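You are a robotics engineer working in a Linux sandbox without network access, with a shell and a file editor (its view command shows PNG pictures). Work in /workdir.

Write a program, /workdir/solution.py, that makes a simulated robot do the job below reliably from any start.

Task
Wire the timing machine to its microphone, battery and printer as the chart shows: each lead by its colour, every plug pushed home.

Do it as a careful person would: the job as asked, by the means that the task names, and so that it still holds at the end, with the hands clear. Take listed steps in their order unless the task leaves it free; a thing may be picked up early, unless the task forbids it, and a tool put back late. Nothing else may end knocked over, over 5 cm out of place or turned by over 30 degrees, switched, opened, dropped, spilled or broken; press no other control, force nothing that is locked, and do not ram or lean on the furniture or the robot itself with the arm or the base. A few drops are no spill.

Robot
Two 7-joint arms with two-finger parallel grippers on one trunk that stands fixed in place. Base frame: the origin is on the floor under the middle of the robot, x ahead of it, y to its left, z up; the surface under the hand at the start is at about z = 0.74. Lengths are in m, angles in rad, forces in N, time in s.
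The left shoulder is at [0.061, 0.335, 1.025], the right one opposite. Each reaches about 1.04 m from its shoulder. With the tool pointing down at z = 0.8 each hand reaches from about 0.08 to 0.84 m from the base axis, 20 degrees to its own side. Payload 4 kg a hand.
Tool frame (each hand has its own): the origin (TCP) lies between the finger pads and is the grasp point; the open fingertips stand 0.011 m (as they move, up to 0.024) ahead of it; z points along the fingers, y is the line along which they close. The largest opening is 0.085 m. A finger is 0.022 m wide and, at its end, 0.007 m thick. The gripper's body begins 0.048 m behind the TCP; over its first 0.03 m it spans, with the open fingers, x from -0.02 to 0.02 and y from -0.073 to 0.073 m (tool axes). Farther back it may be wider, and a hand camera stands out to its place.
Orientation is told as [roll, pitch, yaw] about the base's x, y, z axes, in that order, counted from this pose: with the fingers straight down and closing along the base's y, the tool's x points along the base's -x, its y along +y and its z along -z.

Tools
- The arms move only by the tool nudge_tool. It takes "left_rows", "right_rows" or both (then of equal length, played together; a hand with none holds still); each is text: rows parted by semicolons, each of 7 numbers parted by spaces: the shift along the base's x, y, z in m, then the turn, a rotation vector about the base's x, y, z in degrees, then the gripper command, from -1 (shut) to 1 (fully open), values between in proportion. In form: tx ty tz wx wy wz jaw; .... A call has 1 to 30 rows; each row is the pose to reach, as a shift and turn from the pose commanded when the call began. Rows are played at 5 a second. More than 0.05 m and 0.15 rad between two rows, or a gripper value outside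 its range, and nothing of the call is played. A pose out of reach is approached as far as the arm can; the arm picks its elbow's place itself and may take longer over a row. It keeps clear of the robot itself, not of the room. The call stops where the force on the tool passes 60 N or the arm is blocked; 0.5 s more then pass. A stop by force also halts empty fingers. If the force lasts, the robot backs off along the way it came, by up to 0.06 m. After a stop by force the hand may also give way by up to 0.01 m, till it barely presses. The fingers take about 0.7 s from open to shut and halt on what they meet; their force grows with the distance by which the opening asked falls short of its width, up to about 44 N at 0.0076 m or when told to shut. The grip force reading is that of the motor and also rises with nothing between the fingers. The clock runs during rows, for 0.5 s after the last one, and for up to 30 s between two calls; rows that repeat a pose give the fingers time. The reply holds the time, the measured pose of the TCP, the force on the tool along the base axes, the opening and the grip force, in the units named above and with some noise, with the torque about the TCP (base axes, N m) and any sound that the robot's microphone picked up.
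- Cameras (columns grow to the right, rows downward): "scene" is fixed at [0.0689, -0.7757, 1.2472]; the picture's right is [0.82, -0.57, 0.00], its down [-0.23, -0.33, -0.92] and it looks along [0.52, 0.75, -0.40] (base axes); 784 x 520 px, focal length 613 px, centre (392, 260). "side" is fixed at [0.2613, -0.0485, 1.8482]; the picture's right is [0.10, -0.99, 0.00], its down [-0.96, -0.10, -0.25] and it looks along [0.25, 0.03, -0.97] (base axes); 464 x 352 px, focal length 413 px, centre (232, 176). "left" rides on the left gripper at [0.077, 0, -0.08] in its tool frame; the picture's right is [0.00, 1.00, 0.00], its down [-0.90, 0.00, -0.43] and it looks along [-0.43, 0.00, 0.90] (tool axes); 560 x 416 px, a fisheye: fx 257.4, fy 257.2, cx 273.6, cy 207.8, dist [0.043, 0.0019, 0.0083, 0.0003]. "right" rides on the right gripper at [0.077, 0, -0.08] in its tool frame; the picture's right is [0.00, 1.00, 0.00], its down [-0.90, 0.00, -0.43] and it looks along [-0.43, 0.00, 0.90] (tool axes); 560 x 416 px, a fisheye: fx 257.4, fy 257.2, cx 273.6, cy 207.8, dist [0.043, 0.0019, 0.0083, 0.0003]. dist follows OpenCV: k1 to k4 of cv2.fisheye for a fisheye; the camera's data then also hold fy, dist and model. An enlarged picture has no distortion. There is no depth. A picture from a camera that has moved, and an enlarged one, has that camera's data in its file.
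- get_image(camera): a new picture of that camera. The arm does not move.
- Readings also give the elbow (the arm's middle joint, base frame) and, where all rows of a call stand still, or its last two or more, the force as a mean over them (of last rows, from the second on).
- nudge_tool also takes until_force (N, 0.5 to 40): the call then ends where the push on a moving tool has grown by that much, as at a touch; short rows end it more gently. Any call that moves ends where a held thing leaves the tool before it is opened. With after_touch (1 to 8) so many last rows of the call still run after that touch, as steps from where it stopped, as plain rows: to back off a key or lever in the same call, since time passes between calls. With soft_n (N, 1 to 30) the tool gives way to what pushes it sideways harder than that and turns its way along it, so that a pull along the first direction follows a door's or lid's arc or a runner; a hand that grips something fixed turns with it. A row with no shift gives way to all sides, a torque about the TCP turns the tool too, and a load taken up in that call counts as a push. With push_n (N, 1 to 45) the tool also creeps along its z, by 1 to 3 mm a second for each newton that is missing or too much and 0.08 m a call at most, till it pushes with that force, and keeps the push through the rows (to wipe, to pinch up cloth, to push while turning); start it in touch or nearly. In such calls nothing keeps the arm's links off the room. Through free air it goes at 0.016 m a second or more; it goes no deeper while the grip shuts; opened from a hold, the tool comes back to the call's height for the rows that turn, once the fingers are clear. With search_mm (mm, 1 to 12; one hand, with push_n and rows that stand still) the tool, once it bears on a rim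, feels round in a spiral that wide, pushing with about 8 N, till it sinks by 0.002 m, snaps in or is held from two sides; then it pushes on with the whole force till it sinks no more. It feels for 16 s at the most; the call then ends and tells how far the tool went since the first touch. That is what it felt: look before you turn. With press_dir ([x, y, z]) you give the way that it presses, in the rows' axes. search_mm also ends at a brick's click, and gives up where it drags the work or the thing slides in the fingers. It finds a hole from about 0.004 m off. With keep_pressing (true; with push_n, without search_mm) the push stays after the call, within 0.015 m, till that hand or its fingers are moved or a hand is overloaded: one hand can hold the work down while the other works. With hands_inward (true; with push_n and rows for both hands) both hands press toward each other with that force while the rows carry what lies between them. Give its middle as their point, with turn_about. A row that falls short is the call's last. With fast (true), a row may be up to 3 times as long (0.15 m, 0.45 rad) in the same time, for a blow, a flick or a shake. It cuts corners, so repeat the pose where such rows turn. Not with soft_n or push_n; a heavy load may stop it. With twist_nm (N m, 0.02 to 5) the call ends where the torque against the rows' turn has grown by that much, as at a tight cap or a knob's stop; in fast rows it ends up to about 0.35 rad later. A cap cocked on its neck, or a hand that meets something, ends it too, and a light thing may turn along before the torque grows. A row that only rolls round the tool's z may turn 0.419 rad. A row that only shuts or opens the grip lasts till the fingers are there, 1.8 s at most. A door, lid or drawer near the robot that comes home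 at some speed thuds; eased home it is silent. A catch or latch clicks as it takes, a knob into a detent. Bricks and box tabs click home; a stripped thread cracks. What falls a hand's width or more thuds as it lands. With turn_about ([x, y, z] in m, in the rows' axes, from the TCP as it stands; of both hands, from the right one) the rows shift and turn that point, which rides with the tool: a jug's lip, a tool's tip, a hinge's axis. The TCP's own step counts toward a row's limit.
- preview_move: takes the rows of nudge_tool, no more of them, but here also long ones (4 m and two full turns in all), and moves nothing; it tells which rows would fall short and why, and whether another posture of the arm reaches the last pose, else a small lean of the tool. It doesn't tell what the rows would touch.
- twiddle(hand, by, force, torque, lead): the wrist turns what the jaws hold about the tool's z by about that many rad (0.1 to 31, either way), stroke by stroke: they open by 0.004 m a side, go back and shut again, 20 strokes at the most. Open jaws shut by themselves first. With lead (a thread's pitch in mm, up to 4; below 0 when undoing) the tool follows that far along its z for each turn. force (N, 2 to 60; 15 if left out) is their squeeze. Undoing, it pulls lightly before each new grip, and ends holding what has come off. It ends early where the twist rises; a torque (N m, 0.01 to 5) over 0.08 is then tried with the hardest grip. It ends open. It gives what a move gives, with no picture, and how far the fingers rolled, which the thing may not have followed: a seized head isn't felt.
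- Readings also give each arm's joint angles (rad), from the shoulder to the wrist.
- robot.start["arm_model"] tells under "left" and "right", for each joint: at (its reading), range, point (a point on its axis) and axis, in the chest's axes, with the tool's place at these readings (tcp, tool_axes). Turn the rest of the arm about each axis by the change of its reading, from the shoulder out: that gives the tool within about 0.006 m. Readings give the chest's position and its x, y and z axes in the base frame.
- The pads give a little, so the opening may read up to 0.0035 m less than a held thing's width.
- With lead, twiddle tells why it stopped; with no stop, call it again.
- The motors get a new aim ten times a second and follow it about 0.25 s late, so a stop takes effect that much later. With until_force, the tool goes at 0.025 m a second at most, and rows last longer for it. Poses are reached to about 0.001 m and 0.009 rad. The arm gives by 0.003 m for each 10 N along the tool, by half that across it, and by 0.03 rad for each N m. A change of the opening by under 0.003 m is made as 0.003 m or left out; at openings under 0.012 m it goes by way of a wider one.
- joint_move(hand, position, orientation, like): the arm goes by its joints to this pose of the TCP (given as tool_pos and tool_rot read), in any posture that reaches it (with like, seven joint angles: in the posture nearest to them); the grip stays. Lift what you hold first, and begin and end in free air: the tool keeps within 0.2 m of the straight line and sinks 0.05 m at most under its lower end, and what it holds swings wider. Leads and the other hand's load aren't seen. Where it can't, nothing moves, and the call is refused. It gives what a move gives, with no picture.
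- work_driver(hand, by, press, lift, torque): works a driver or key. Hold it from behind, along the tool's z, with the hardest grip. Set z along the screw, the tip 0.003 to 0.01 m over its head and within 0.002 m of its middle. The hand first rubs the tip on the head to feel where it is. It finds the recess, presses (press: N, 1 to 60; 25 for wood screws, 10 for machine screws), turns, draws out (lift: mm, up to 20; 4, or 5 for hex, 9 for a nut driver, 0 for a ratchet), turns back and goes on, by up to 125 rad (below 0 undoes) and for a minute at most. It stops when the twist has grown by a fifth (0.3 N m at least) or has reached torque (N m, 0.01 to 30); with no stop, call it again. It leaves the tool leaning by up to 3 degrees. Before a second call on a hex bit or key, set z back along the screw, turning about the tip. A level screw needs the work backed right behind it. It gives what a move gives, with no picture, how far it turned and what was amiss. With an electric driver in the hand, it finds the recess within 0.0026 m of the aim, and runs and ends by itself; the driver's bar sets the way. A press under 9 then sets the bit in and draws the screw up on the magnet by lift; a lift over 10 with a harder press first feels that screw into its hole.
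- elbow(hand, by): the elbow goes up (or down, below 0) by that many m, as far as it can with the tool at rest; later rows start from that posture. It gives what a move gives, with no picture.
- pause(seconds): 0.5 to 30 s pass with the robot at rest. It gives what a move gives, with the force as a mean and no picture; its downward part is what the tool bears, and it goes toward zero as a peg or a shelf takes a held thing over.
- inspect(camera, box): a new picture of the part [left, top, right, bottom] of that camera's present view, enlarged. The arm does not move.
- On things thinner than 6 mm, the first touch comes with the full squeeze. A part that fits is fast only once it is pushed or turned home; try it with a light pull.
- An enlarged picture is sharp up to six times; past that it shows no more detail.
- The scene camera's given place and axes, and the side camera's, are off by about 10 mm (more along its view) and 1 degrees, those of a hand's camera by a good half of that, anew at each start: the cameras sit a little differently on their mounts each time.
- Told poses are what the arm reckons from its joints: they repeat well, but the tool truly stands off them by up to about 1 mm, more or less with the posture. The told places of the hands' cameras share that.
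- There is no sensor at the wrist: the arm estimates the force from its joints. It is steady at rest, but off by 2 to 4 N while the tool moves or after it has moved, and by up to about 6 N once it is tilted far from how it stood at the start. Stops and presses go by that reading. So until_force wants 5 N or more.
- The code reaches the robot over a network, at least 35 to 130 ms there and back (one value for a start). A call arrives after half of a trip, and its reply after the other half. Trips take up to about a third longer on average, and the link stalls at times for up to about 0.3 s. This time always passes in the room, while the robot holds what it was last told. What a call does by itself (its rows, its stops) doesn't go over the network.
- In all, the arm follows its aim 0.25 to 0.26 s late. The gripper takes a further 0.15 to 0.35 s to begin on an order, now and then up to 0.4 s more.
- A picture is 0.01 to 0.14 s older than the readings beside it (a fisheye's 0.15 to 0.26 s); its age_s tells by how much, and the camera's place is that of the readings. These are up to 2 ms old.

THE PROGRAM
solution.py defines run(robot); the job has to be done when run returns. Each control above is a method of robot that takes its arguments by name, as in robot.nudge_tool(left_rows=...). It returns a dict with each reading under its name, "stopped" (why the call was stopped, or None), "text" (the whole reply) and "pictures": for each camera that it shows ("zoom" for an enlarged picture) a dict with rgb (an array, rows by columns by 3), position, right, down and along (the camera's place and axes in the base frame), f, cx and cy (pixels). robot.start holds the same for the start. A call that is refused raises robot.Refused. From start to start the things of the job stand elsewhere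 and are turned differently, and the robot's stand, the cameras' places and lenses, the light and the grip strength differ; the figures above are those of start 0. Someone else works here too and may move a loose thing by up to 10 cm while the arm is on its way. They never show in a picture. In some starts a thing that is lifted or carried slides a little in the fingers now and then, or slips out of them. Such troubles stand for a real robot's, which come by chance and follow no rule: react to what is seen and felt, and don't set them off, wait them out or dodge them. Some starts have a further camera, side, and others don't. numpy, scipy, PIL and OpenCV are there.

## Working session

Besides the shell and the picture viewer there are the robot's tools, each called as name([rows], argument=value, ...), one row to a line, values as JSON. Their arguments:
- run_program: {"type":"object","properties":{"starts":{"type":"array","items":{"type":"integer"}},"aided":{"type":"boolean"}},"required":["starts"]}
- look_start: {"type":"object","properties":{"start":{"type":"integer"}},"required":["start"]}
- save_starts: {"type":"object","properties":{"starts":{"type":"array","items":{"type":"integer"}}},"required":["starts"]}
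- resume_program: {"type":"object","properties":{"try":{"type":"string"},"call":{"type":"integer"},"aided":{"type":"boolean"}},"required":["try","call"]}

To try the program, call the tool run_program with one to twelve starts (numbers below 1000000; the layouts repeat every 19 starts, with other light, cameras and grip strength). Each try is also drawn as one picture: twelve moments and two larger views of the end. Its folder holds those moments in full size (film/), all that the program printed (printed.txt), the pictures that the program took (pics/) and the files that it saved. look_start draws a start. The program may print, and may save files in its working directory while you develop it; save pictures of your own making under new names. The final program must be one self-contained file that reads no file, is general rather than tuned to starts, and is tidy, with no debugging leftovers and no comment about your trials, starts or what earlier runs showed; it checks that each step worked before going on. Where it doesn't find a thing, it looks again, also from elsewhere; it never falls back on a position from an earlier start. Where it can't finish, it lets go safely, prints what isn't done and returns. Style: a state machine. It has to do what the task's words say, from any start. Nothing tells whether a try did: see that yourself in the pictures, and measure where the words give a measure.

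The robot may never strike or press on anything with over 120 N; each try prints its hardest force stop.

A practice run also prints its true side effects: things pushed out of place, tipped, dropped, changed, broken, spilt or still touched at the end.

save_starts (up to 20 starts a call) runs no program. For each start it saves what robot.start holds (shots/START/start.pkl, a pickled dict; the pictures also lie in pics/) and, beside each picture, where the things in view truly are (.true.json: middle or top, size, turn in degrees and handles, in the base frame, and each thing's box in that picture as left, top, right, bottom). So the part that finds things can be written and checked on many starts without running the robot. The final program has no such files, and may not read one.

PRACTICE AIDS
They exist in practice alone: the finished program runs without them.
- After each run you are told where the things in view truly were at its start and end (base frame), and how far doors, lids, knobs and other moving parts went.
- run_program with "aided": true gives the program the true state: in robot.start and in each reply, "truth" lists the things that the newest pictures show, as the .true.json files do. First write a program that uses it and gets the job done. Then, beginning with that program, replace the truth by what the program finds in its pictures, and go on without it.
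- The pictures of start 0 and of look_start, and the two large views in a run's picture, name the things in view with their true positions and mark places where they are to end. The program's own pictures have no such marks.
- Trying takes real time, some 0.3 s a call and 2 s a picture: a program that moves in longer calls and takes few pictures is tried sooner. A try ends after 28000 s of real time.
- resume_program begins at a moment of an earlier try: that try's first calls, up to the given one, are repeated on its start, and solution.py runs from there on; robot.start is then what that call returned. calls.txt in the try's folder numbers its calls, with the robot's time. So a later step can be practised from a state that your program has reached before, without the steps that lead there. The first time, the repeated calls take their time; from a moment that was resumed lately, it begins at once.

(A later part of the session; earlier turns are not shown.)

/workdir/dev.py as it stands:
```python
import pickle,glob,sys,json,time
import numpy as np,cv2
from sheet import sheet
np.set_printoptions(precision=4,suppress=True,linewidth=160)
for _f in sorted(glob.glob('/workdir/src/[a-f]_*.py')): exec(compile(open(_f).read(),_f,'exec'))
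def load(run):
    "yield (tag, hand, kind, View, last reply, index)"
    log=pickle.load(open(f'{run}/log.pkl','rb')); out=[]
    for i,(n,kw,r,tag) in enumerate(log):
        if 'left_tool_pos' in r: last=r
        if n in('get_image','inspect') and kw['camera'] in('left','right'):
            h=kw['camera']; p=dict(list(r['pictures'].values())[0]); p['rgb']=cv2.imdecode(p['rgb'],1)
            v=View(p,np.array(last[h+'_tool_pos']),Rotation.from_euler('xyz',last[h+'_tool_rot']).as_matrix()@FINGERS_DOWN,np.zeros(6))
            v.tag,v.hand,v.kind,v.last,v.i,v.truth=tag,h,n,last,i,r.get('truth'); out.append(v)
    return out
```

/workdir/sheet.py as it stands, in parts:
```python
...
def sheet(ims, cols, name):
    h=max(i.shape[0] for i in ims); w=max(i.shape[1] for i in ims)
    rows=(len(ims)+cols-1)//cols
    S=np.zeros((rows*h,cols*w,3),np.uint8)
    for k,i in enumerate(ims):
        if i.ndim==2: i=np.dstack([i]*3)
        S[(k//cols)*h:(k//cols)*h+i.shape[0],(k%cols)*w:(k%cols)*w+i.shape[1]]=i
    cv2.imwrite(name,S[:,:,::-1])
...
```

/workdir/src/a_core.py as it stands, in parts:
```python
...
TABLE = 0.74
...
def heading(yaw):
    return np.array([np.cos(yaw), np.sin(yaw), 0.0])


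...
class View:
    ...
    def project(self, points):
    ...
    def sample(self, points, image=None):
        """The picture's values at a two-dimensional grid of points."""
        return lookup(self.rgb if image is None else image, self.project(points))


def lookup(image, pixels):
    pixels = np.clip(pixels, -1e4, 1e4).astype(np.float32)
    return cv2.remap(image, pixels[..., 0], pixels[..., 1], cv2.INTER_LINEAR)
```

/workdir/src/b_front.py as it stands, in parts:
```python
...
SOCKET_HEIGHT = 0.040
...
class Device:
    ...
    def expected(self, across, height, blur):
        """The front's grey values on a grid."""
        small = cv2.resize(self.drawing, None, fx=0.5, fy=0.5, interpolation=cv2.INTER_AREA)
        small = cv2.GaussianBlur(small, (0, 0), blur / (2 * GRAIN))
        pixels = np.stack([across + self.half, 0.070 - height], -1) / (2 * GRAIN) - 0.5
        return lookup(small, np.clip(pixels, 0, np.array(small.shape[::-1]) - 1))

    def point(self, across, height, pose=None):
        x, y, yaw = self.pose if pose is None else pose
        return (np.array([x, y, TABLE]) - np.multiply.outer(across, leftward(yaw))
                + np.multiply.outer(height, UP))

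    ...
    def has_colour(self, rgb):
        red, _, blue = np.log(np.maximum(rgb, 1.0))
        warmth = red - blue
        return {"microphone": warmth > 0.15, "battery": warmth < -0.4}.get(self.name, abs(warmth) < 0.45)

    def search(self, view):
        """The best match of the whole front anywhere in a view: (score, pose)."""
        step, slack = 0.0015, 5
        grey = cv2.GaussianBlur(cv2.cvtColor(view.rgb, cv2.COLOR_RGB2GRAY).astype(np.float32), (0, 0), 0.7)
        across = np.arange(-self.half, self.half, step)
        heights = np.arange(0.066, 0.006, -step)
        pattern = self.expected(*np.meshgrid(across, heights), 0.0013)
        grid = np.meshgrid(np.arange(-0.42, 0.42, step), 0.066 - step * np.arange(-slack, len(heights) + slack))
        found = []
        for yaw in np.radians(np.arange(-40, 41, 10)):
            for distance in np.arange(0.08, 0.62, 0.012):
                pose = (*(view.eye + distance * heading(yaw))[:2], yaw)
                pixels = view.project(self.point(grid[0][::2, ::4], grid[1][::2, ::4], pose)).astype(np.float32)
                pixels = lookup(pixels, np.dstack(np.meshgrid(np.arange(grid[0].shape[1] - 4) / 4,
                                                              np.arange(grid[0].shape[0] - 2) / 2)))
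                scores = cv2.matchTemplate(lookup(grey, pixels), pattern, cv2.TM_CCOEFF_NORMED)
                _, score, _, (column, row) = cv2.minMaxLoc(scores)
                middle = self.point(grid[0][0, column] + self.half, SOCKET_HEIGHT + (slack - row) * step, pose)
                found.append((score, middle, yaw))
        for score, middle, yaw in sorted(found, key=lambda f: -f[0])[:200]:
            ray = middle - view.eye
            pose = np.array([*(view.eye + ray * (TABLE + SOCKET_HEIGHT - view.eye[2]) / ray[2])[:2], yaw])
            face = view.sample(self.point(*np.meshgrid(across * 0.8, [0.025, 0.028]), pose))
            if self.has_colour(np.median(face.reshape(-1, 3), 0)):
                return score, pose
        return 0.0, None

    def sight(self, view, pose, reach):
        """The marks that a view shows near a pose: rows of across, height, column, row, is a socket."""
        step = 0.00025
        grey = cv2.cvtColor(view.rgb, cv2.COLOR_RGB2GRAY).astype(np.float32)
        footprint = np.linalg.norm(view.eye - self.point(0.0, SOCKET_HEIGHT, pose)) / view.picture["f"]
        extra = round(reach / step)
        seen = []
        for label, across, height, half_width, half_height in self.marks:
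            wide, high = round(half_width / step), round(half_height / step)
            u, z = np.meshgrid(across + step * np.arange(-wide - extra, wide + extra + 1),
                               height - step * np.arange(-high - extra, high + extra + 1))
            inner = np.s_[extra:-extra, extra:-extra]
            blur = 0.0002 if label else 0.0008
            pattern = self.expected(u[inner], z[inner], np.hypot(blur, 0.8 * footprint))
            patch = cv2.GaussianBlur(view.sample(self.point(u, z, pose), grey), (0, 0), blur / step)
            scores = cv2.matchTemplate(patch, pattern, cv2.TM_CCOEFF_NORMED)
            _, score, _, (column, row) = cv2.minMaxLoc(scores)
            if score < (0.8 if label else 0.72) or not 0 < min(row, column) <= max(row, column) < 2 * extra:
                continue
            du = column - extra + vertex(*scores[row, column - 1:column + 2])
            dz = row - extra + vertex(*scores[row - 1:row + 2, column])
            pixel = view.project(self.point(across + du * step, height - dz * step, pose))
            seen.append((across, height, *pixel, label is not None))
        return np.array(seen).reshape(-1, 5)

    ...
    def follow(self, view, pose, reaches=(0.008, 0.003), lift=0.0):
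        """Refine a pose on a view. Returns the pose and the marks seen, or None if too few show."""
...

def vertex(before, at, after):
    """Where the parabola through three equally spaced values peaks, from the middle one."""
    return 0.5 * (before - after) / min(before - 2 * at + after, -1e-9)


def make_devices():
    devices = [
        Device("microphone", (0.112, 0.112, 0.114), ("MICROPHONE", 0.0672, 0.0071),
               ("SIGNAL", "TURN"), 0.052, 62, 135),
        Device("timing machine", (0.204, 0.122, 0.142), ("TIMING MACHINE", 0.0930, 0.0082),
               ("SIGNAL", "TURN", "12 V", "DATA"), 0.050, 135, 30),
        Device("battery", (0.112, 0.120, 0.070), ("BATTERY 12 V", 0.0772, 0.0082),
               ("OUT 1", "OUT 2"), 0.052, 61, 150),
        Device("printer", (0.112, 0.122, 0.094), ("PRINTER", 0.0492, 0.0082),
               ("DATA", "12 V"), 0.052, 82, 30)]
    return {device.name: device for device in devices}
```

```bash
cd /workdir; python3 - <<'E'
s=open('src/b_front.py').read()
a=s.index('    def search(self, view):'); b=s.index('    def sight(self')
s=s[:a]+'''    def search(self, view):
        """The best match of the whole front anywhere in a view: (likeness, pose)."""
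        step, slack = 0.0015, 5
        grey = cv2.GaussianBlur(cv2.cvtColor(view.rgb, cv2.COLOR_RGB2GRAY).astype(np.float32), (0, 0), 0.7)
        across = np.arange(-self.half, self.half, step)
        heights = np.arange(0.066, 0.006, -step)
        pattern = detail(self.expected(*np.meshgrid(across, heights), 0.0013), 5)
        u, z = np.meshgrid(np.arange(-0.42, 0.42, step), 0.066 - step * np.arange(-slack, len(heights) + slack))
        spread = np.dstack(np.meshgrid(np.arange(u.shape[1] - 4) / 4, np.arange(u.shape[0] - 2) / 2))
        matches = []
        for yaw in np.arange(-0.8, 0.8, 0.016 / self.size[0]):
            for distance in np.arange(0.08, 0.66, 0.012):
                pose = (*(view.eye + distance * heading(yaw))[:2], yaw)
                pixels = view.project(self.point(u[::2, ::4], z[::2, ::4], pose)).astype(np.float32)
                strip = detail(lookup(grey, lookup(pixels, spread)), 5)
                _, score, _, (column, row) = cv2.minMaxLoc(cv2.matchTemplate(strip, pattern, cv2.TM_CCOEFF_NORMED))
                ray = self.point(u[0, column] + self.half, SOCKET_HEIGHT + (slack - row) * step, pose) - view.eye
                middle = view.eye + ray * (TABLE + SOCKET_HEIGHT - view.eye[2]) / ray[2]
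                matches.append((score, np.array([*middle[:2], yaw])))
        best, tried = (0.0, None), []
        for score, pose in sorted(matches, key=lambda match: -match[0])[:100]:
            if len(tried) == 5 or any(np.hypot(*(pose - other)[:2]) < 0.02 for other in tried):
                continue
            tried.append(pose)
            found = self.follow(view, pose)
            if found is not None and self.likeness(view, found[0]) > best[0]:
                best = (self.likeness(view, found[0]), found[0])
        return best

    def likeness(self, view, pose):
        """How well the whole front at a pose agrees with a view, up to 1."""
        step = 0.0005
        u, z = np.meshgrid(np.arange(-self.half, self.half, step), np.arange(0.066, 0.006, -step))
        face = view.sample(self.point(u, z, pose))
        if not self.has_colour(np.median(face.reshape(-1, 3), 0)):
            return 0.0
        grey = cv2.GaussianBlur(cv2.cvtColor(face, cv2.COLOR_RGB2GRAY).astype(np.float32), (0, 0), 0.0012 / step)
        pattern = self.expected(u, z, 0.0013)
        return float(cv2.matchTemplate(detail(grey, 15), detail(pattern, 15), cv2.TM_CCOEFF_NORMED)[0, 0])

'''+s[b:]
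s=s.replace('''def vertex(''','''def detail(grey, scale):
    """A grey picture without its shading: the logarithm less its local mean."""
    logs = np.log(grey + 10.0)
    return logs - cv2.blur(logs, (4 * scale + 1, 4 * scale + 1))


def vertex(''').replace('(0.204, 0.122, 0.142)','(0.204, 0.110, 0.142)').replace('(0.112, 0.122, 0.094)','(0.112, 0.120, 0.094)')
open('src/b_front.py','w').write(s)
E
cat > t5.py <<'E'
from dev import *
devs=make_devices()
for s in range(1,10):
    V=[v for v in load(f'runs/005_start{s}') if v.tag=='survey' and v.kind=='inspect']
    t=time.time()
    for n,d in devs.items():
        o=[]
        for v in V:
            sc,p=d.search(v)
            o.append('%.2f '%sc+('%.3f %6.3f %3.0f'%(*p[:2],np.degrees(p[2])) if p is not None else ' '*16))
        print(s,n[:4],' | '.join(o))
print(time.time()-t)
E
python3 t5.py
```

```text
1 micr 0.97 0.552  0.345  -2 | 0.00                  | 0.00                  | 0.00                 
1 timi 0.92 0.571  0.152   5 | 0.91 0.571  0.153   5 | 0.31 0.565 -0.187   1 | 0.34 0.568  0.147   5
1 batt 0.00                  | 0.88 0.581 -0.034  -2 | 0.87 0.578 -0.041  -2 | 0.87 0.579 -0.034  -2
1 prin 0.00                  | 0.62 0.571  0.153   4 | 0.82 0.565 -0.187  -0 | 0.87 0.566 -0.182   0
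2 micr 0.90 0.480  0.372  -3 | 0.00                  | 0.00                  | 0.00                 
2 timi 0.00                  | 0.44 0.475  0.186   1 | 0.27 0.899 -0.274 -19 | 0.37 0.940 -0.190 -19
2 batt 0.00                  | 0.86 0.482  0.006  -5 | 0.00                  | 0.88 0.490 -0.006  -6
2 prin 0.00                  | 0.00                  | 0.00                  | 0.00                 
3 micr 0.86 0.606  0.384   3 | 0.00                  | 0.00                  | 0.00                 
3 timi 0.75 0.625  0.202  -1 | 0.78 0.623  0.194  -1 | 0.00                  | 0.32 0.629  0.095  -1
3 batt 0.00                  | 0.84 0.613  0.003   1 | 0.71 0.619 -0.004   1 | 0.89 0.621 -0.002   1
3 prin 0.00                  | 0.00                  | 0.89 0.604 -0.137  -6 | 0.89 0.606 -0.135  -5
4 micr 0.94 0.563  0.329   4 | 0.00                  | 0.00                  | 0.00                 
4 timi 0.44 0.558  0.137   0 | 0.90 0.555  0.137   0 | 0.00                  | 0.36 0.565  0.145   0
4 batt 0.00                  | 0.87 0.570 -0.042   1 | 0.76 0.575 -0.034   1 | 0.84 0.580 -0.037   1
4 prin 0.64 0.558  0.138  -0 | 0.00                  | 0.89 0.588 -0.188  10 | 0.86 0.593 -0.194   8
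5 micr 0.96 0.655  0.321   4 | 0.93 0.651  0.325   4 | 0.00                  | 0.00                 
5 timi 0.80 0.659  0.131  -4 | 0.86 0.655  0.138  -4 | 0.33 0.626 -0.193   4 | 0.88 0.638  0.139  -6
5 batt 0.00                  | 0.84 0.632 -0.057  -2 | 0.88 0.614 -0.049  -3 | 0.87 0.611 -0.044  -3
5 prin 0.63 0.660  0.132  -5 | 0.64 0.656  0.138  -5 | 0.82 0.626 -0.192   3 | 0.80 0.624 -0.185   4
6 micr 0.89 0.520  0.188   2 | 0.91 0.521  0.183   2 | 0.00                  | 0.00                 
6 timi 0.00                  | 0.80 0.550  0.000  -9 | 0.33 0.549 -0.109  -9 | 0.92 0.566 -0.010  -8
6 batt 0.00                  | 0.00                  | 0.87 0.531 -0.200  -6 | 0.58 0.533 -0.204  -6
6 prin 0.00                  | 0.57 0.550  0.001  -8 | 0.90 0.555 -0.350   1 | 0.64 0.566 -0.009  -9
7 micr 0.97 0.505  0.378  11 | 0.00                  | 0.00                  | 0.00                 
7 timi 0.90 0.493  0.198   2 | 0.51 0.493  0.199   2 | 0.00                  | 0.00                 
7 batt 0.00                  | 0.88 0.535  0.005  -6 | 0.00                  | 0.87 0.549  0.006  -7
7 prin 0.62 0.494  0.199   1 | 0.64 0.493  0.200   1 | 0.89 0.562 -0.133  -4 | 0.91 0.561 -0.135  -4
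8 micr 0.97 0.523  0.175   9 | 0.96 0.521  0.174   9 | 0.00                  | 0.00                 
8 timi 0.00                  | 0.91 0.523 -0.005  -2 | 0.00                  | 0.84 0.521  0.000  -2
8 batt 0.00                  | 0.00                  | 0.86 0.521 -0.198   0 | 0.74 0.523 -0.195   1
8 prin 0.00                  | 0.65 0.523 -0.004  -2 | 0.90 0.543 -0.328  -4 | 0.00                 
9 micr 0.94 0.770  0.213  33 | 0.92 0.769  0.213  33 | 0.00                  | 0.64 0.744  0.200  32
9 timi 0.00                  | 0.91 0.710  0.043  -5 | 0.41 0.687  0.031  -6 | 0.86 0.687  0.035  -5
9 batt 0.00                  | 0.89 0.696 -0.148   1 | 0.87 0.672 -0.156   1 | 0.84 0.673 -0.151   2
9 prin 0.66 0.712  0.044  -4 | 0.00                  | 0.86 0.689 -0.297 -25 | 0.00                 
18.537147521972656
```

```bash
cd /workdir; python3 - <<'E'
s=open('src/b_front.py').read()
s=s.replace('''    """A grey picture without its shading: the logarithm less its local mean."""
    logs = np.log(grey + 10.0)
    return logs - cv2.blur(logs, (4 * scale + 1, 4 * scale + 1))''','''    """A grey picture without its shading and long level edges, and with strong contrasts held down."""
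    logs = np.log(grey + 10.0)
    return np.tanh((logs - cv2.blur(logs, (6 * scale + 1, 1))) / 0.25)''')
open('src/b_front.py','w').write(s)
E
python3 t5.py
```

```text
1 micr 0.95 0.552  0.345  -2 | 0.00                  | 0.00                  | 0.00                 
1 timi 0.94 0.571  0.152   5 | 0.92 0.571  0.153   5 | 0.00                  | 0.36 0.568  0.147   5
1 batt 0.00                  | 0.79 0.581 -0.034  -2 | 0.78 0.578 -0.041  -2 | 0.79 0.579 -0.034  -2
1 prin 0.00                  | 0.48 0.571  0.153   4 | 0.90 0.565 -0.187  -0 | 0.93 0.566 -0.182   0
2 micr 0.90 0.480  0.372  -3 | 0.00                  | 0.00                  | 0.00                 
2 timi 0.00                  | 0.55 0.475  0.186   1 | 0.00                  | 0.00                 
2 batt 0.00                  | 0.79 0.482  0.006  -5 | 0.00                  | 0.79 0.490 -0.006  -6
2 prin 0.00                  | 0.00                  | 0.00                  | 0.00                 
3 micr 0.91 0.606  0.384   3 | 0.00                  | 0.00                  | 0.00                 
3 timi 0.74 0.625  0.202  -1 | 0.79 0.623  0.194  -1 | 0.00                  | 0.00                 
3 batt 0.00                  | 0.78 0.613  0.003   1 | 0.74 0.619 -0.004   1 | 0.81 0.621 -0.002   1
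3 prin 0.45 0.625  0.247  -0 | 0.00                  | 0.93 0.604 -0.137  -6 | 0.94 0.606 -0.135  -5
4 micr 0.95 0.563  0.329   4 | 0.00                  | 0.00                  | 0.00                 
4 timi 0.46 0.558  0.137   0 | 0.93 0.555  0.137   0 | 0.00                  | 0.45 0.565  0.145   0
4 batt 0.00                  | 0.77 0.570 -0.042   1 | 0.73 0.575 -0.034   1 | 0.72 0.580 -0.037   1
4 prin 0.47 0.558  0.138  -0 | 0.00                  | 0.92 0.588 -0.188  10 | 0.89 0.593 -0.194   8
5 micr 0.93 0.655  0.321   4 | 0.93 0.651  0.325   4 | 0.00                  | 0.00                 
5 timi 0.78 0.659  0.131  -4 | 0.85 0.655  0.138  -4 | 0.00                  | 0.90 0.638  0.139  -6
5 batt 0.00                  | 0.71 0.632 -0.057  -2 | 0.82 0.614 -0.049  -3 | 0.79 0.611 -0.044  -3
5 prin 0.53 0.660  0.132  -5 | 0.53 0.656  0.138  -5 | 0.90 0.626 -0.192   3 | 0.85 0.624 -0.185   4
6 micr 0.92 0.520  0.188   2 | 0.93 0.521  0.183   2 | 0.00                  | 0.00                 
6 timi 0.00                  | 0.80 0.550  0.000  -9 | 0.00                  | 0.93 0.566 -0.010  -8
6 batt 0.00                  | 0.00                  | 0.77 0.531 -0.200  -6 | 0.59 0.533 -0.204  -6
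6 prin 0.00                  | 0.43 0.550  0.001  -8 | 0.93 0.555 -0.350   1 | 0.49 0.566 -0.009  -9
7 micr 0.92 0.505  0.378  11 | 0.00                  | 0.00                  | 0.00                 
7 timi 0.91 0.493  0.198   2 | 0.62 0.493  0.199   2 | 0.00                  | 0.00                 
7 batt 0.00                  | 0.78 0.535  0.005  -6 | 0.00                  | 0.77 0.549  0.006  -7
7 prin 0.46 0.494  0.199   1 | 0.00                  | 0.92 0.562 -0.133  -4 | 0.94 0.561 -0.135  -4
8 micr 0.96 0.523  0.175   9 | 0.96 0.521  0.174   9 | 0.00                  | 0.00                 
8 timi 0.00                  | 0.93 0.523 -0.005  -2 | 0.00                  | 0.79 0.521  0.000  -2
8 batt 0.00                  | 0.00                  | 0.77 0.521 -0.198   0 | 0.71 0.523 -0.195   1
8 prin 0.00                  | 0.00                  | 0.92 0.543 -0.328  -4 | 0.00                 
9 micr 0.89 0.770  0.213  33 | 0.89 0.769  0.213  33 | 0.00                  | 0.48 0.744  0.200  32
9 timi 0.00                  | 0.93 0.710  0.043  -5 | 0.55 0.687  0.031  -6 | 0.84 0.687  0.035  -5
9 batt 0.00                  | 0.80 0.696 -0.148   1 | 0.79 0.672 -0.156   1 | 0.75 0.673 -0.151   2
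9 prin 0.49 0.712  0.044  -4 | 0.00                  | 0.88 0.689 -0.297 -25 | 0.00                 
16.4749653339386
```

```bash
cd /workdir; ls; ls src runs; cat src/a_core.py; cat src/b_front.py
```

```text
ba0.py
ba1.py
ba2.py
base0.py
cal0.pkl
dev.py
exp1.py
pics
runs
sheet.py
shots
show.py
solution.py
src
start0
t1.py
t2.py
t3.py
t4.py
t5.py
v
runs:
002_start0
003_start0
004_start0
005_start1
005_start2
005_start3
005_start4
005_start5
005_start6
005_start7
005_start8
005_start9

src:
a_core.py
b_front.py
x_collect.py
x_rec.py
import cv2
import numpy as np
from scipy.optimize import least_squares
from scipy.spatial.transform import Rotation

TABLE = 0.74
UP = np.array([0.0, 0.0, 1.0])
FINGERS_DOWN = np.diag([-1.0, 1.0, -1.0])
CAMERA_PLACE = np.array([0.077, 0.0, -0.08])
CAMERA_AXES = np.array([[0.0, 1.0, 0.0], [-0.9026, 0.0, -0.4305], [-0.4305, 0.0, 0.9026]])


def heading(yaw):
    return np.array([np.cos(yaw), np.sin(yaw), 0.0])


def leftward(yaw):
    return np.array([-np.sin(yaw), np.cos(yaw), 0.0])


def wrap(angle):
    return (angle + np.pi) % (2 * np.pi) - np.pi


def turned(yaw, rise=0.0, roll=0.0):
    """Axes (ahead, left, up) as columns, after a roll, a rise of the nose and a yaw."""
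    return Rotation.from_euler("xyz", [roll, -rise, yaw]).as_matrix()


def tool_axes(yaw, tilt=0.0, roll=0.0):
    """Tool axes with the fingers swung forward from the vertical by tilt."""
    return turned(yaw, tilt, roll) @ FINGERS_DOWN


class View:
    """A picture of a hand camera, placed by the tool's pose and the camera's mount error."""

    def __init__(self, picture, tcp, axes, mount):
        self.picture, self.rgb = picture, picture["rgb"]
        self.tcp, self.axes = tcp, axes
        self.remount(mount)

    def remount(self, mount):
        self.eye = self.tcp + self.axes @ (CAMERA_PLACE + mount[:3] @ CAMERA_AXES)
        self.frame = Rotation.from_rotvec(mount[3:]).as_matrix().T @ CAMERA_AXES @ self.axes.T
        return self

    def project(self, points):
        p = self.picture
        c = (np.asarray(points) - self.eye) @ self.frame.T
        if p.get("model") == "fisheye":
            r = np.maximum(np.hypot(c[..., 0], c[..., 1]), 1e-9)
            t = np.arctan2(r, c[..., 2])
            scale = t * np.polyval([*p["dist"][::-1], 1.0], t * t) / r
        else:
            scale = 1.0 / np.maximum(c[..., 2], 1e-6)
        return np.stack([p["f"] * scale * c[..., 0] + p["cx"],
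                         p.get("fy", p["f"]) * scale * c[..., 1] + p["cy"]], -1)

    def holds(self, pixels, margin=0):
        rows, columns = self.rgb.shape[:2]
        return np.all((pixels >= margin) & (pixels <= [columns - 1 - margin, rows - 1 - margin]), -1)

    def sample(self, points, image=None):
        """The picture's values at a two-dimensional grid of points."""
        return lookup(self.rgb if image is None else image, self.project(points))


def lookup(image, pixels):
    pixels = np.clip(pixels, -1e4, 1e4).astype(np.float32)
    return cv2.remap(image, pixels[..., 0], pixels[..., 1], cv2.INTER_LINEAR)


# ---------------------------------------------------------------- the devices

SOCKET_HEIGHT = 0.040
LABEL_HEIGHT, TITLE_HEIGHT = 0.0571, 0.0139
LABEL_WIDTHS = {"SIGNAL": 0.0363, "TURN": 0.0271, "12 V": 0.0197, "DATA": 0.0259,
                "OUT 1": 0.0289, "OUT 2": 0.0289}
HOLES = {"SIGNAL": (0.0073,), "TURN": (0.0128, 0.0088), "DATA": (0.0128, 0.0053)}
BARREL_HOLE = (0.0063,)
HOLE_GREY, RIM_GREY, RIM_WIDTH = 34, 108, 0.0006
GRAIN = 0.0001


class Device:
    """A box with sockets in its front. Its pose is x, y and yaw of the front's middle."""

    def __init__(self, name, size, title, labels, pitch, face_grey, ink_grey):
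        self.name, self.size, self.labels = name, np.array(size), labels
        self.offsets = {label: (i - (len(labels) - 1) / 2) * pitch for i, label in enumerate(labels)}
        self.pose = None
        self.marks = []
        self.half = size[0] / 2 - 0.005
        self.drawing = np.full((round(0.066 / GRAIN), round(2 * self.half / GRAIN)), face_grey, np.float32)
        for label, across in self.offsets.items():
            self._draw_socket(label, across)
            self._draw_word(label, across, LABEL_HEIGHT, LABEL_WIDTHS[label], 0.0071, ink_grey)
        self._draw_word(title[0], 0.0, TITLE_HEIGHT, *title[1:], ink_grey)

    def _draw_socket(self, label, across):
        rows, columns = np.indices(self.drawing.shape)
        du = (columns + 0.5) * GRAIN - self.half - across
        dz = 0.070 - (rows + 0.5) * GRAIN - SOCKET_HEIGHT
        hole = HOLES.get(label, BARREL_HOLE)
        if len(hole) == 1:
            outside = np.hypot(du, dz) - hole[0] / 2
        else:
            outside = np.maximum(abs(du) - hole[0] / 2, abs(dz) - hole[1] / 2)
        self.drawing[outside < RIM_WIDTH] = RIM_GREY
        self.drawing[outside < 0] = HOLE_GREY
        self.marks.append((label, across, SOCKET_HEIGHT, hole[0] / 2 + 0.003, hole[-1] / 2 + 0.003))

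    def _draw_word(self, text, across, height, width, letter_height, grey):
        sheet = np.zeros((160, 110 * len(text)), np.uint8)
        cv2.putText(sheet, text, (20, 120), cv2.FONT_HERSHEY_SIMPLEX, 3.0, 255, 14, cv2.LINE_AA)
        left, top, wide, high = cv2.boundingRect(sheet)
        columns, rows = round(width / GRAIN), round(letter_height / GRAIN)
        ink = cv2.resize(sheet[top:top + high, left:left + wide], (columns, rows),
                         interpolation=cv2.INTER_AREA) / 255.0
        left = round((across + self.half) / GRAIN - columns / 2)
        top = round((0.070 - height) / GRAIN - rows / 2)
        patch = self.drawing[top:top + rows, left:left + columns]
        patch += (grey - patch) * ink
        self.marks.append((None, across, height, width / 2 + 0.0015, letter_height / 2 + 0.003))

    def expected(self, across, height, blur):
        """The front's grey values on a grid."""
        small = cv2.resize(self.drawing, None, fx=0.5, fy=0.5, interpolation=cv2.INTER_AREA)
        small = cv2.GaussianBlur(small, (0, 0), blur / (2 * GRAIN))
        pixels = np.stack([across + self.half, 0.070 - height], -1) / (2 * GRAIN) - 0.5
        return lookup(small, np.clip(pixels, 0, np.array(small.shape[::-1]) - 1))

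    def point(self, across, height, pose=None):
        x, y, yaw = self.pose if pose is None else pose
        return (np.array([x, y, TABLE]) - np.multiply.outer(across, leftward(yaw))
                + np.multiply.outer(height, UP))

    def socket(self, label):
        return self.point(self.offsets[label], SOCKET_HEIGHT)

    def corners(self):
        ahead = heading(self.pose[2]) * self.size[1]
        return np.array([self.point(u * self.size[0] / 2, z * self.size[2]) + d * ahead
                         for u in (-1, 1) for z in (0, 1) for d in (0, 1)])

    def distance(self, points):
        """How far points are from the box (zero inside it)."""
        local = (points - self.point(0.0, 0.0)) @ turned(self.pose[2])
        middle = np.array([self.size[1], 0.0, self.size[2]]) / 2
        return np.linalg.norm(np.maximum(abs(local - middle) - self.size[[1, 0, 2]] / 2, 0), axis=-1)

    def has_colour(self, rgb):
        red, _, blue = np.log(np.maximum(rgb, 1.0))
        warmth = red - blue
        return {"microphone": warmth > 0.15, "battery": warmth < -0.4}.get(self.name, abs(warmth) < 0.45)

    def search(self, view):
        """The best match of the whole front anywhere in a view: (likeness, pose)."""
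        step, slack = 0.0015, 5
        grey = cv2.GaussianBlur(cv2.cvtColor(view.rgb, cv2.COLOR_RGB2GRAY).astype(np.float32), (0, 0), 0.7)
        across = np.arange(-self.half, self.half, step)
        heights = np.arange(0.066, 0.006, -step)
        pattern = detail(self.expected(*np.meshgrid(across, heights), 0.0013), 5)
        u, z = np.meshgrid(np.arange(-0.42, 0.42, step), 0.066 - step * np.arange(-slack, len(heights) + slack))
        spread = np.dstack(np.meshgrid(np.arange(u.shape[1] - 4) / 4, np.arange(u.shape[0] - 2) / 2))
        matches = []
        for yaw in np.arange(-0.8, 0.8, 0.016 / self.size[0]):
            for distance in np.arange(0.08, 0.66, 0.012):
                pose = (*(view.eye + distance * heading(yaw))[:2], yaw)
                pixels = view.project(self.point(u[::2, ::4], z[::2, ::4], pose)).astype(np.float32)
                strip = detail(lookup(grey, lookup(pixels, spread)), 5)
                _, score, _, (column, row) = cv2.minMaxLoc(cv2.matchTemplate(strip, pattern, cv2.TM_CCOEFF_NORMED))
                ray = self.point(u[0, column] + self.half, SOCKET_HEIGHT + (slack - row) * step, pose) - view.eye
                middle = view.eye + ray * (TABLE + SOCKET_HEIGHT - view.eye[2]) / ray[2]
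                matches.append((score, np.array([*middle[:2], yaw])))
        best, tried = (0.0, None), []
        for score, pose in sorted(matches, key=lambda match: -match[0])[:100]:
            if len(tried) == 5 or any(np.hypot(*(pose - other)[:2]) < 0.02 for other in tried):
                continue
            tried.append(pose)
            found = self.follow(view, pose)
            if found is not None and self.likeness(view, found[0]) > best[0]:
                best = (self.likeness(view, found[0]), found[0])
        return best

    def likeness(self, view, pose):
        """How well the whole front at a pose agrees with a view, up to 1."""
        step = 0.0005
        u, z = np.meshgrid(np.arange(-self.half, self.half, step), np.arange(0.066, 0.006, -step))
        face = view.sample(self.point(u, z, pose))
        if not self.has_colour(np.median(face.reshape(-1, 3), 0)):
            return 0.0
        grey = cv2.GaussianBlur(cv2.cvtColor(face, cv2.COLOR_RGB2GRAY).astype(np.float32), (0, 0), 0.0012 / step)
        pattern = self.expected(u, z, 0.0013)
        return float(cv2.matchTemplate(detail(grey, 15), detail(pattern, 15), cv2.TM_CCOEFF_NORMED)[0, 0])

    def sight(self, view, pose, reach):
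        """The marks that a view shows near a pose: rows of across, height, column, row, is a socket."""
        step = 0.00025
        grey = cv2.cvtColor(view.rgb, cv2.COLOR_RGB2GRAY).astype(np.float32)
        footprint = np.linalg.norm(view.eye - self.point(0.0, SOCKET_HEIGHT, pose)) / view.picture["f"]
        extra = round(reach / step)
        seen = []
        for label, across, height, half_width, half_height in self.marks:
            wide, high = round(half_width / step), round(half_height / step)
            u, z = np.meshgrid(across + step * np.arange(-wide - extra, wide + extra + 1),
                               height - step * np.arange(-high - extra, high + extra + 1))
            inner = np.s_[extra:-extra, extra:-extra]
            blur = 0.0002 if label else 0.0008
            pattern = self.expected(u[inner], z[inner], np.hypot(blur, 0.8 * footprint))
            patch = cv2.GaussianBlur(view.sample(self.point(u, z, pose), grey), (0, 0), blur / step)
            scores = cv2.matchTemplate(patch, pattern, cv2.TM_CCOEFF_NORMED)
            _, score, _, (column, row) = cv2.minMaxLoc(scores)
            if score < (0.8 if label else 0.72) or not 0 < min(row, column) <= max(row, column) < 2 * extra:
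                continue
            du = column - extra + vertex(*scores[row, column - 1:column + 2])
            dz = row - extra + vertex(*scores[row - 1:row + 2, column])
            pixel = view.project(self.point(across + du * step, height - dz * step, pose))
            seen.append((across, height, *pixel, label is not None))
        return np.array(seen).reshape(-1, 5)

    def misfit(self, view, seen, pose, lift=0.0):
        """How far the marks seen lie from where a pose puts them, in units of their accuracy."""
        points = self.point(seen[:, 0], seen[:, 1] + lift, pose)
        metres = np.linalg.norm(points - view.eye, axis=1) / view.picture["f"]
        accuracy = np.where(seen[:, 4:] > 0, [0.00012, 0.00012], [0.0006, 0.0003])
        return ((view.project(points) - seen[:, 2:4]) * metres[:, None] / accuracy).ravel()

    def follow(self, view, pose, reaches=(0.008, 0.003), lift=0.0):
        """Refine a pose on a view. Returns the pose and the marks seen, or None if too few show."""
        for reach in reaches:
            seen = self.sight(view, pose, reach)
            if len(seen) < 2 or np.ptp(seen[:, 0]) < 0.02:
                return None
            pose = least_squares(lambda p: self.misfit(view, seen, p, lift), pose,
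                                 loss="soft_l1", x_scale=[0.001, 0.001, 0.02]).x
        return pose, seen


def detail(grey, scale):
    """A grey picture without its shading and long level edges, and with strong contrasts held down."""
    logs = np.log(grey + 10.0)
    return np.tanh((logs - cv2.blur(logs, (6 * scale + 1, 1))) / 0.25)


def vertex(before, at, after):
    """Where the parabola through three equally spaced values peaks, from the middle one."""
    return 0.5 * (before - after) / min(before - 2 * at + after, -1e-9)


def make_devices():
    devices = [
        Device("microphone", (0.112, 0.112, 0.114), ("MICROPHONE", 0.0672, 0.0071),
               ("SIGNAL", "TURN"), 0.052, 62, 135),
        Device("timing machine", (0.204, 0.110, 0.142), ("TIMING MACHINE", 0.0930, 0.0082),
               ("SIGNAL", "TURN", "12 V", "DATA"), 0.050, 135, 30),
        Device("battery", (0.112, 0.120, 0.070), ("BATTERY 12 V", 0.0772, 0.0082),
               ("OUT 1", "OUT 2"), 0.052, 61, 150),
        Device("printer", (0.112, 0.120, 0.094), ("PRINTER", 0.0492, 0.0082),
               ("DATA", "12 V"), 0.052, 82, 30)]
    return {device.name: device for device in devices}
```

```bash
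cd /workdir; cat src/x_rec.py src/x_collect.py exp1.py dev.py sheet.py show.py; cat t5.py
```

```text
import pickle as _pickle, time as _time
class _Rec:
    def __init__(s, robot):
        s._r = robot; s.start = robot.start; s.Refused = robot.Refused; s.log = [('start', {}, robot.start, '')]; s.tag = ''
    def __getattr__(s, name):
        f = getattr(s._r, name)
        def g(**kw):
            r = f(**kw)
            s.log.append((name, kw, {k: v for k, v in r.items() if k != 'text' or name != 'nudge_tool'}, s.tag)); return r
        return g
    def save(s):
        out = []
        for n, kw, r, tag in s.log:
            r = dict(r)
            if 'pictures' in r:
                r['pictures'] = {c: dict(p, rgb=cv2.imencode('.jpg', p['rgb'], [cv2.IMWRITE_JPEG_QUALITY, 98, cv2.IMWRITE_JPEG_SAMPLING_FACTOR, cv2.IMWRITE_JPEG_SAMPLING_FACTOR_444])[1]) for c, p in r['pictures'].items()}
            out.append((n, kw, r, tag))
        _pickle.dump(out, open('log.pkl', 'wb'))


class H:
    def __init__(s, robot):
        s.r = robot; s.last = robot.start; s.jaw = {'left': 1, 'right': 1}
    def pose(s, h):
        return np.array(s.last[h + '_tool_pos']), Rotation.from_euler('xyz', s.last[h + '_tool_rot']).as_matrix() @ FINGERS_DOWN
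    def move(s, h, p=None, R=None, jaw=None, step=0.045, hold=2, d=None, **kw):
        p0, Ra = s.pose(h)
        if d is None: d = np.zeros(3) if p is None else np.array(p) - p0
        d = np.array(d, float)
        w = np.zeros(3) if R is None else Rotation.from_matrix(R @ Ra.T).as_rotvec()
        if jaw is not None: s.jaw[h] = jaw
        n = int(max(1, np.ceil(np.linalg.norm(d) / step), np.ceil(np.linalg.norm(w) / 0.13)))
        fr = list(np.arange(1, n + 1) / n) + [1] * hold
        rows = ';'.join(' '.join('%.5f' % v for v in [*(d * f), *np.degrees(w * f), s.jaw[h]]) for f in fr)
        s.last = s.r.nudge_tool(**{h + '_rows': rows}, **kw)
        if s.last['stopped']: print(s.last['stopped'])
        return s.last
    def zoom(s, h, pts):
        v = View(s.r.start['pictures'][h], *s.pose(h), np.zeros(6)); uv = v.project(pts)
        return s.r.inspect(camera=h, box=[int(a) for a in (*np.maximum(uv.min(0), 0), *np.minimum(uv.max(0), [559, 415]))])
def run(robot):
    robot = _Rec(robot); x = H(robot); rad = np.radians
    T = {}
    for t in robot.start['truth']: T.setdefault(t['name'], []).append(t)
    x.move('right', [0.42, -0.42, 1.05], tool_axes(0))
    for h, ys, cols in (('left', (0.28, 0.10), ('yellow', 'blue')), ('right', (-0.22, -0.04), ('red', 'white', 'green'))):
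        for y in ys:
            x.move(h, [0.42, y, 0.95], tool_axes(0, rad(30)))
            robot.tag = 'survey'; robot.get_image(camera=h); robot.inspect(camera=h, box=[124, 50, 424, 280])
        for c in cols:
            P = T[c + ' plug']; m = np.mean([t['centre'] for t in P], 0)
            x.move(h, [m[0] + 0.077, m[1], 0.96], tool_axes(0))
            robot.tag = 'lead ' + c; robot.get_image(camera=h)
            x.zoom(h, [m + [a * 0.12, b * 0.15, 0] for a in (-1, 1) for b in (-1, 1)])
            for t in P:
                robot.tag = 'plug ' + c
                x.zoom(h, [np.array(t['centre']) + [a * 0.06, b * 0.06, 0] for a in (-1, 1) for b in (-1, 1)])
        x.move(h, [0.42, 0.5 if h == 'left' else -0.42, 1.05], tool_axes(0))
    robot.save()
import pickle,glob,sys,json,time
import numpy as np,cv2
from sheet import sheet
np.set_printoptions(precision=4,suppress=True,linewidth=160)
for _f in sorted(glob.glob('/workdir/src/[a-f]_*.py')): exec(compile(open(_f).read(),_f,'exec'))
def load(run):
    "yield (tag, hand, kind, View, last reply, index)"
    log=pickle.load(open(f'{run}/log.pkl','rb')); out=[]
    for i,(n,kw,r,tag) in enumerate(log):
        if 'left_tool_pos' in r: last=r
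        if n in('get_image','inspect') and kw['camera'] in('left','right'):
            h=kw['camera']; p=dict(list(r['pictures'].values())[0]); p['rgb']=cv2.imdecode(p['rgb'],1)
            v=View(p,np.array(last[h+'_tool_pos']),Rotation.from_euler('xyz',last[h+'_tool_rot']).as_matrix()@FINGERS_DOWN,np.zeros(6))
            v.tag,v.hand,v.kind,v.last,v.i,v.truth=tag,h,n,last,i,r.get('truth'); out.append(v)
    return out
import pickle, numpy as np, cv2, sys
def sheet(ims, cols, name):
    h=max(i.shape[0] for i in ims); w=max(i.shape[1] for i in ims)
    rows=(len(ims)+cols-1)//cols
    S=np.zeros((rows*h,cols*w,3),np.uint8)
    for k,i in enumerate(ims):
        if i.ndim==2: i=np.dstack([i]*3)
        S[(k//cols)*h:(k//cols)*h+i.shape[0],(k%cols)*w:(k%cols)*w+i.shape[1]]=i
    cv2.imwrite(name,S[:,:,::-1])
if __name__=='__main__':
    d=pickle.load(open('shots/0/start.pkl','rb'))
    for k,v in d.items():
        if k=='pictures':
            for c,p in v.items(): print(c,{a:(b if a!='rgb' else b.shape) for a,b in p.items()})
        else: print(k,repr(v))
    D=[pickle.load(open(f'shots/{i}/start.pkl','rb')) for i in range(19)]
    for g in range(4):
        ims=[]
        for i in range(g*6,min(19,g*6+6)):
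            im=D[i]['pictures']['scene']['rgb'].copy(); cv2.putText(im,str(i),(10,30),0,1,(255,0,0),2); ims.append(im)
        sheet(ims,2,f'v/scene{g}.png')
    for i,d in enumerate(D):
        print(i,list(d['pictures']),d['left_tool_pos'],d['right_tool_pos'],d['chest position'] if 'chest position' in d else None, d['pictures']['scene']['position'], d['pictures']['scene']['f'],d['pictures']['scene']['rgb'].shape,d['pictures']['left']['f'],d['pictures']['left']['rgb'].shape)
import sys,cv2,numpy as np,glob
from sheet import sheet
# show.py out cols rot files...
out,cols,rot=sys.argv[1],int(sys.argv[2]),int(sys.argv[3])
ims=[]
for f in sys.argv[4:]:
    im=cv2.imread(f)[:,:,::-1]
    if rot: im=im[::-1,::-1]
    im=im.copy(); cv2.putText(im,f.split('/')[-1][:-4],(5,15),0,0.5,(255,0,0),1); ims.append(im)
sheet(ims,cols,out)
from dev import *
devs=make_devices()
for s in range(1,10):
    V=[v for v in load(f'runs/005_start{s}') if v.tag=='survey' and v.kind=='inspect']
    t=time.time()
    for n,d in devs.items():
        o=[]
        for v in V:
            sc,p=d.search(v)
            o.append('%.2f '%sc+('%.3f %6.3f %3.0f'%(*p[:2],np.degrees(p[2])) if p is not None else ' '*16))
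        print(s,n[:4],' | '.join(o))
print(time.time()-t)
```

```bash
cd /workdir; cat > t6.py <<'E'
from dev import *
for s in (1,2):
    V=[v for v in load(f'runs/005_start{s}') if v.tag.startswith('lead') and v.kind=='inspect']
    sheet([v.rgb[::-1,::-1] for v in V],3,f'v/lead{s}.png')
E
python t6.py
```

```text
(no output)
```

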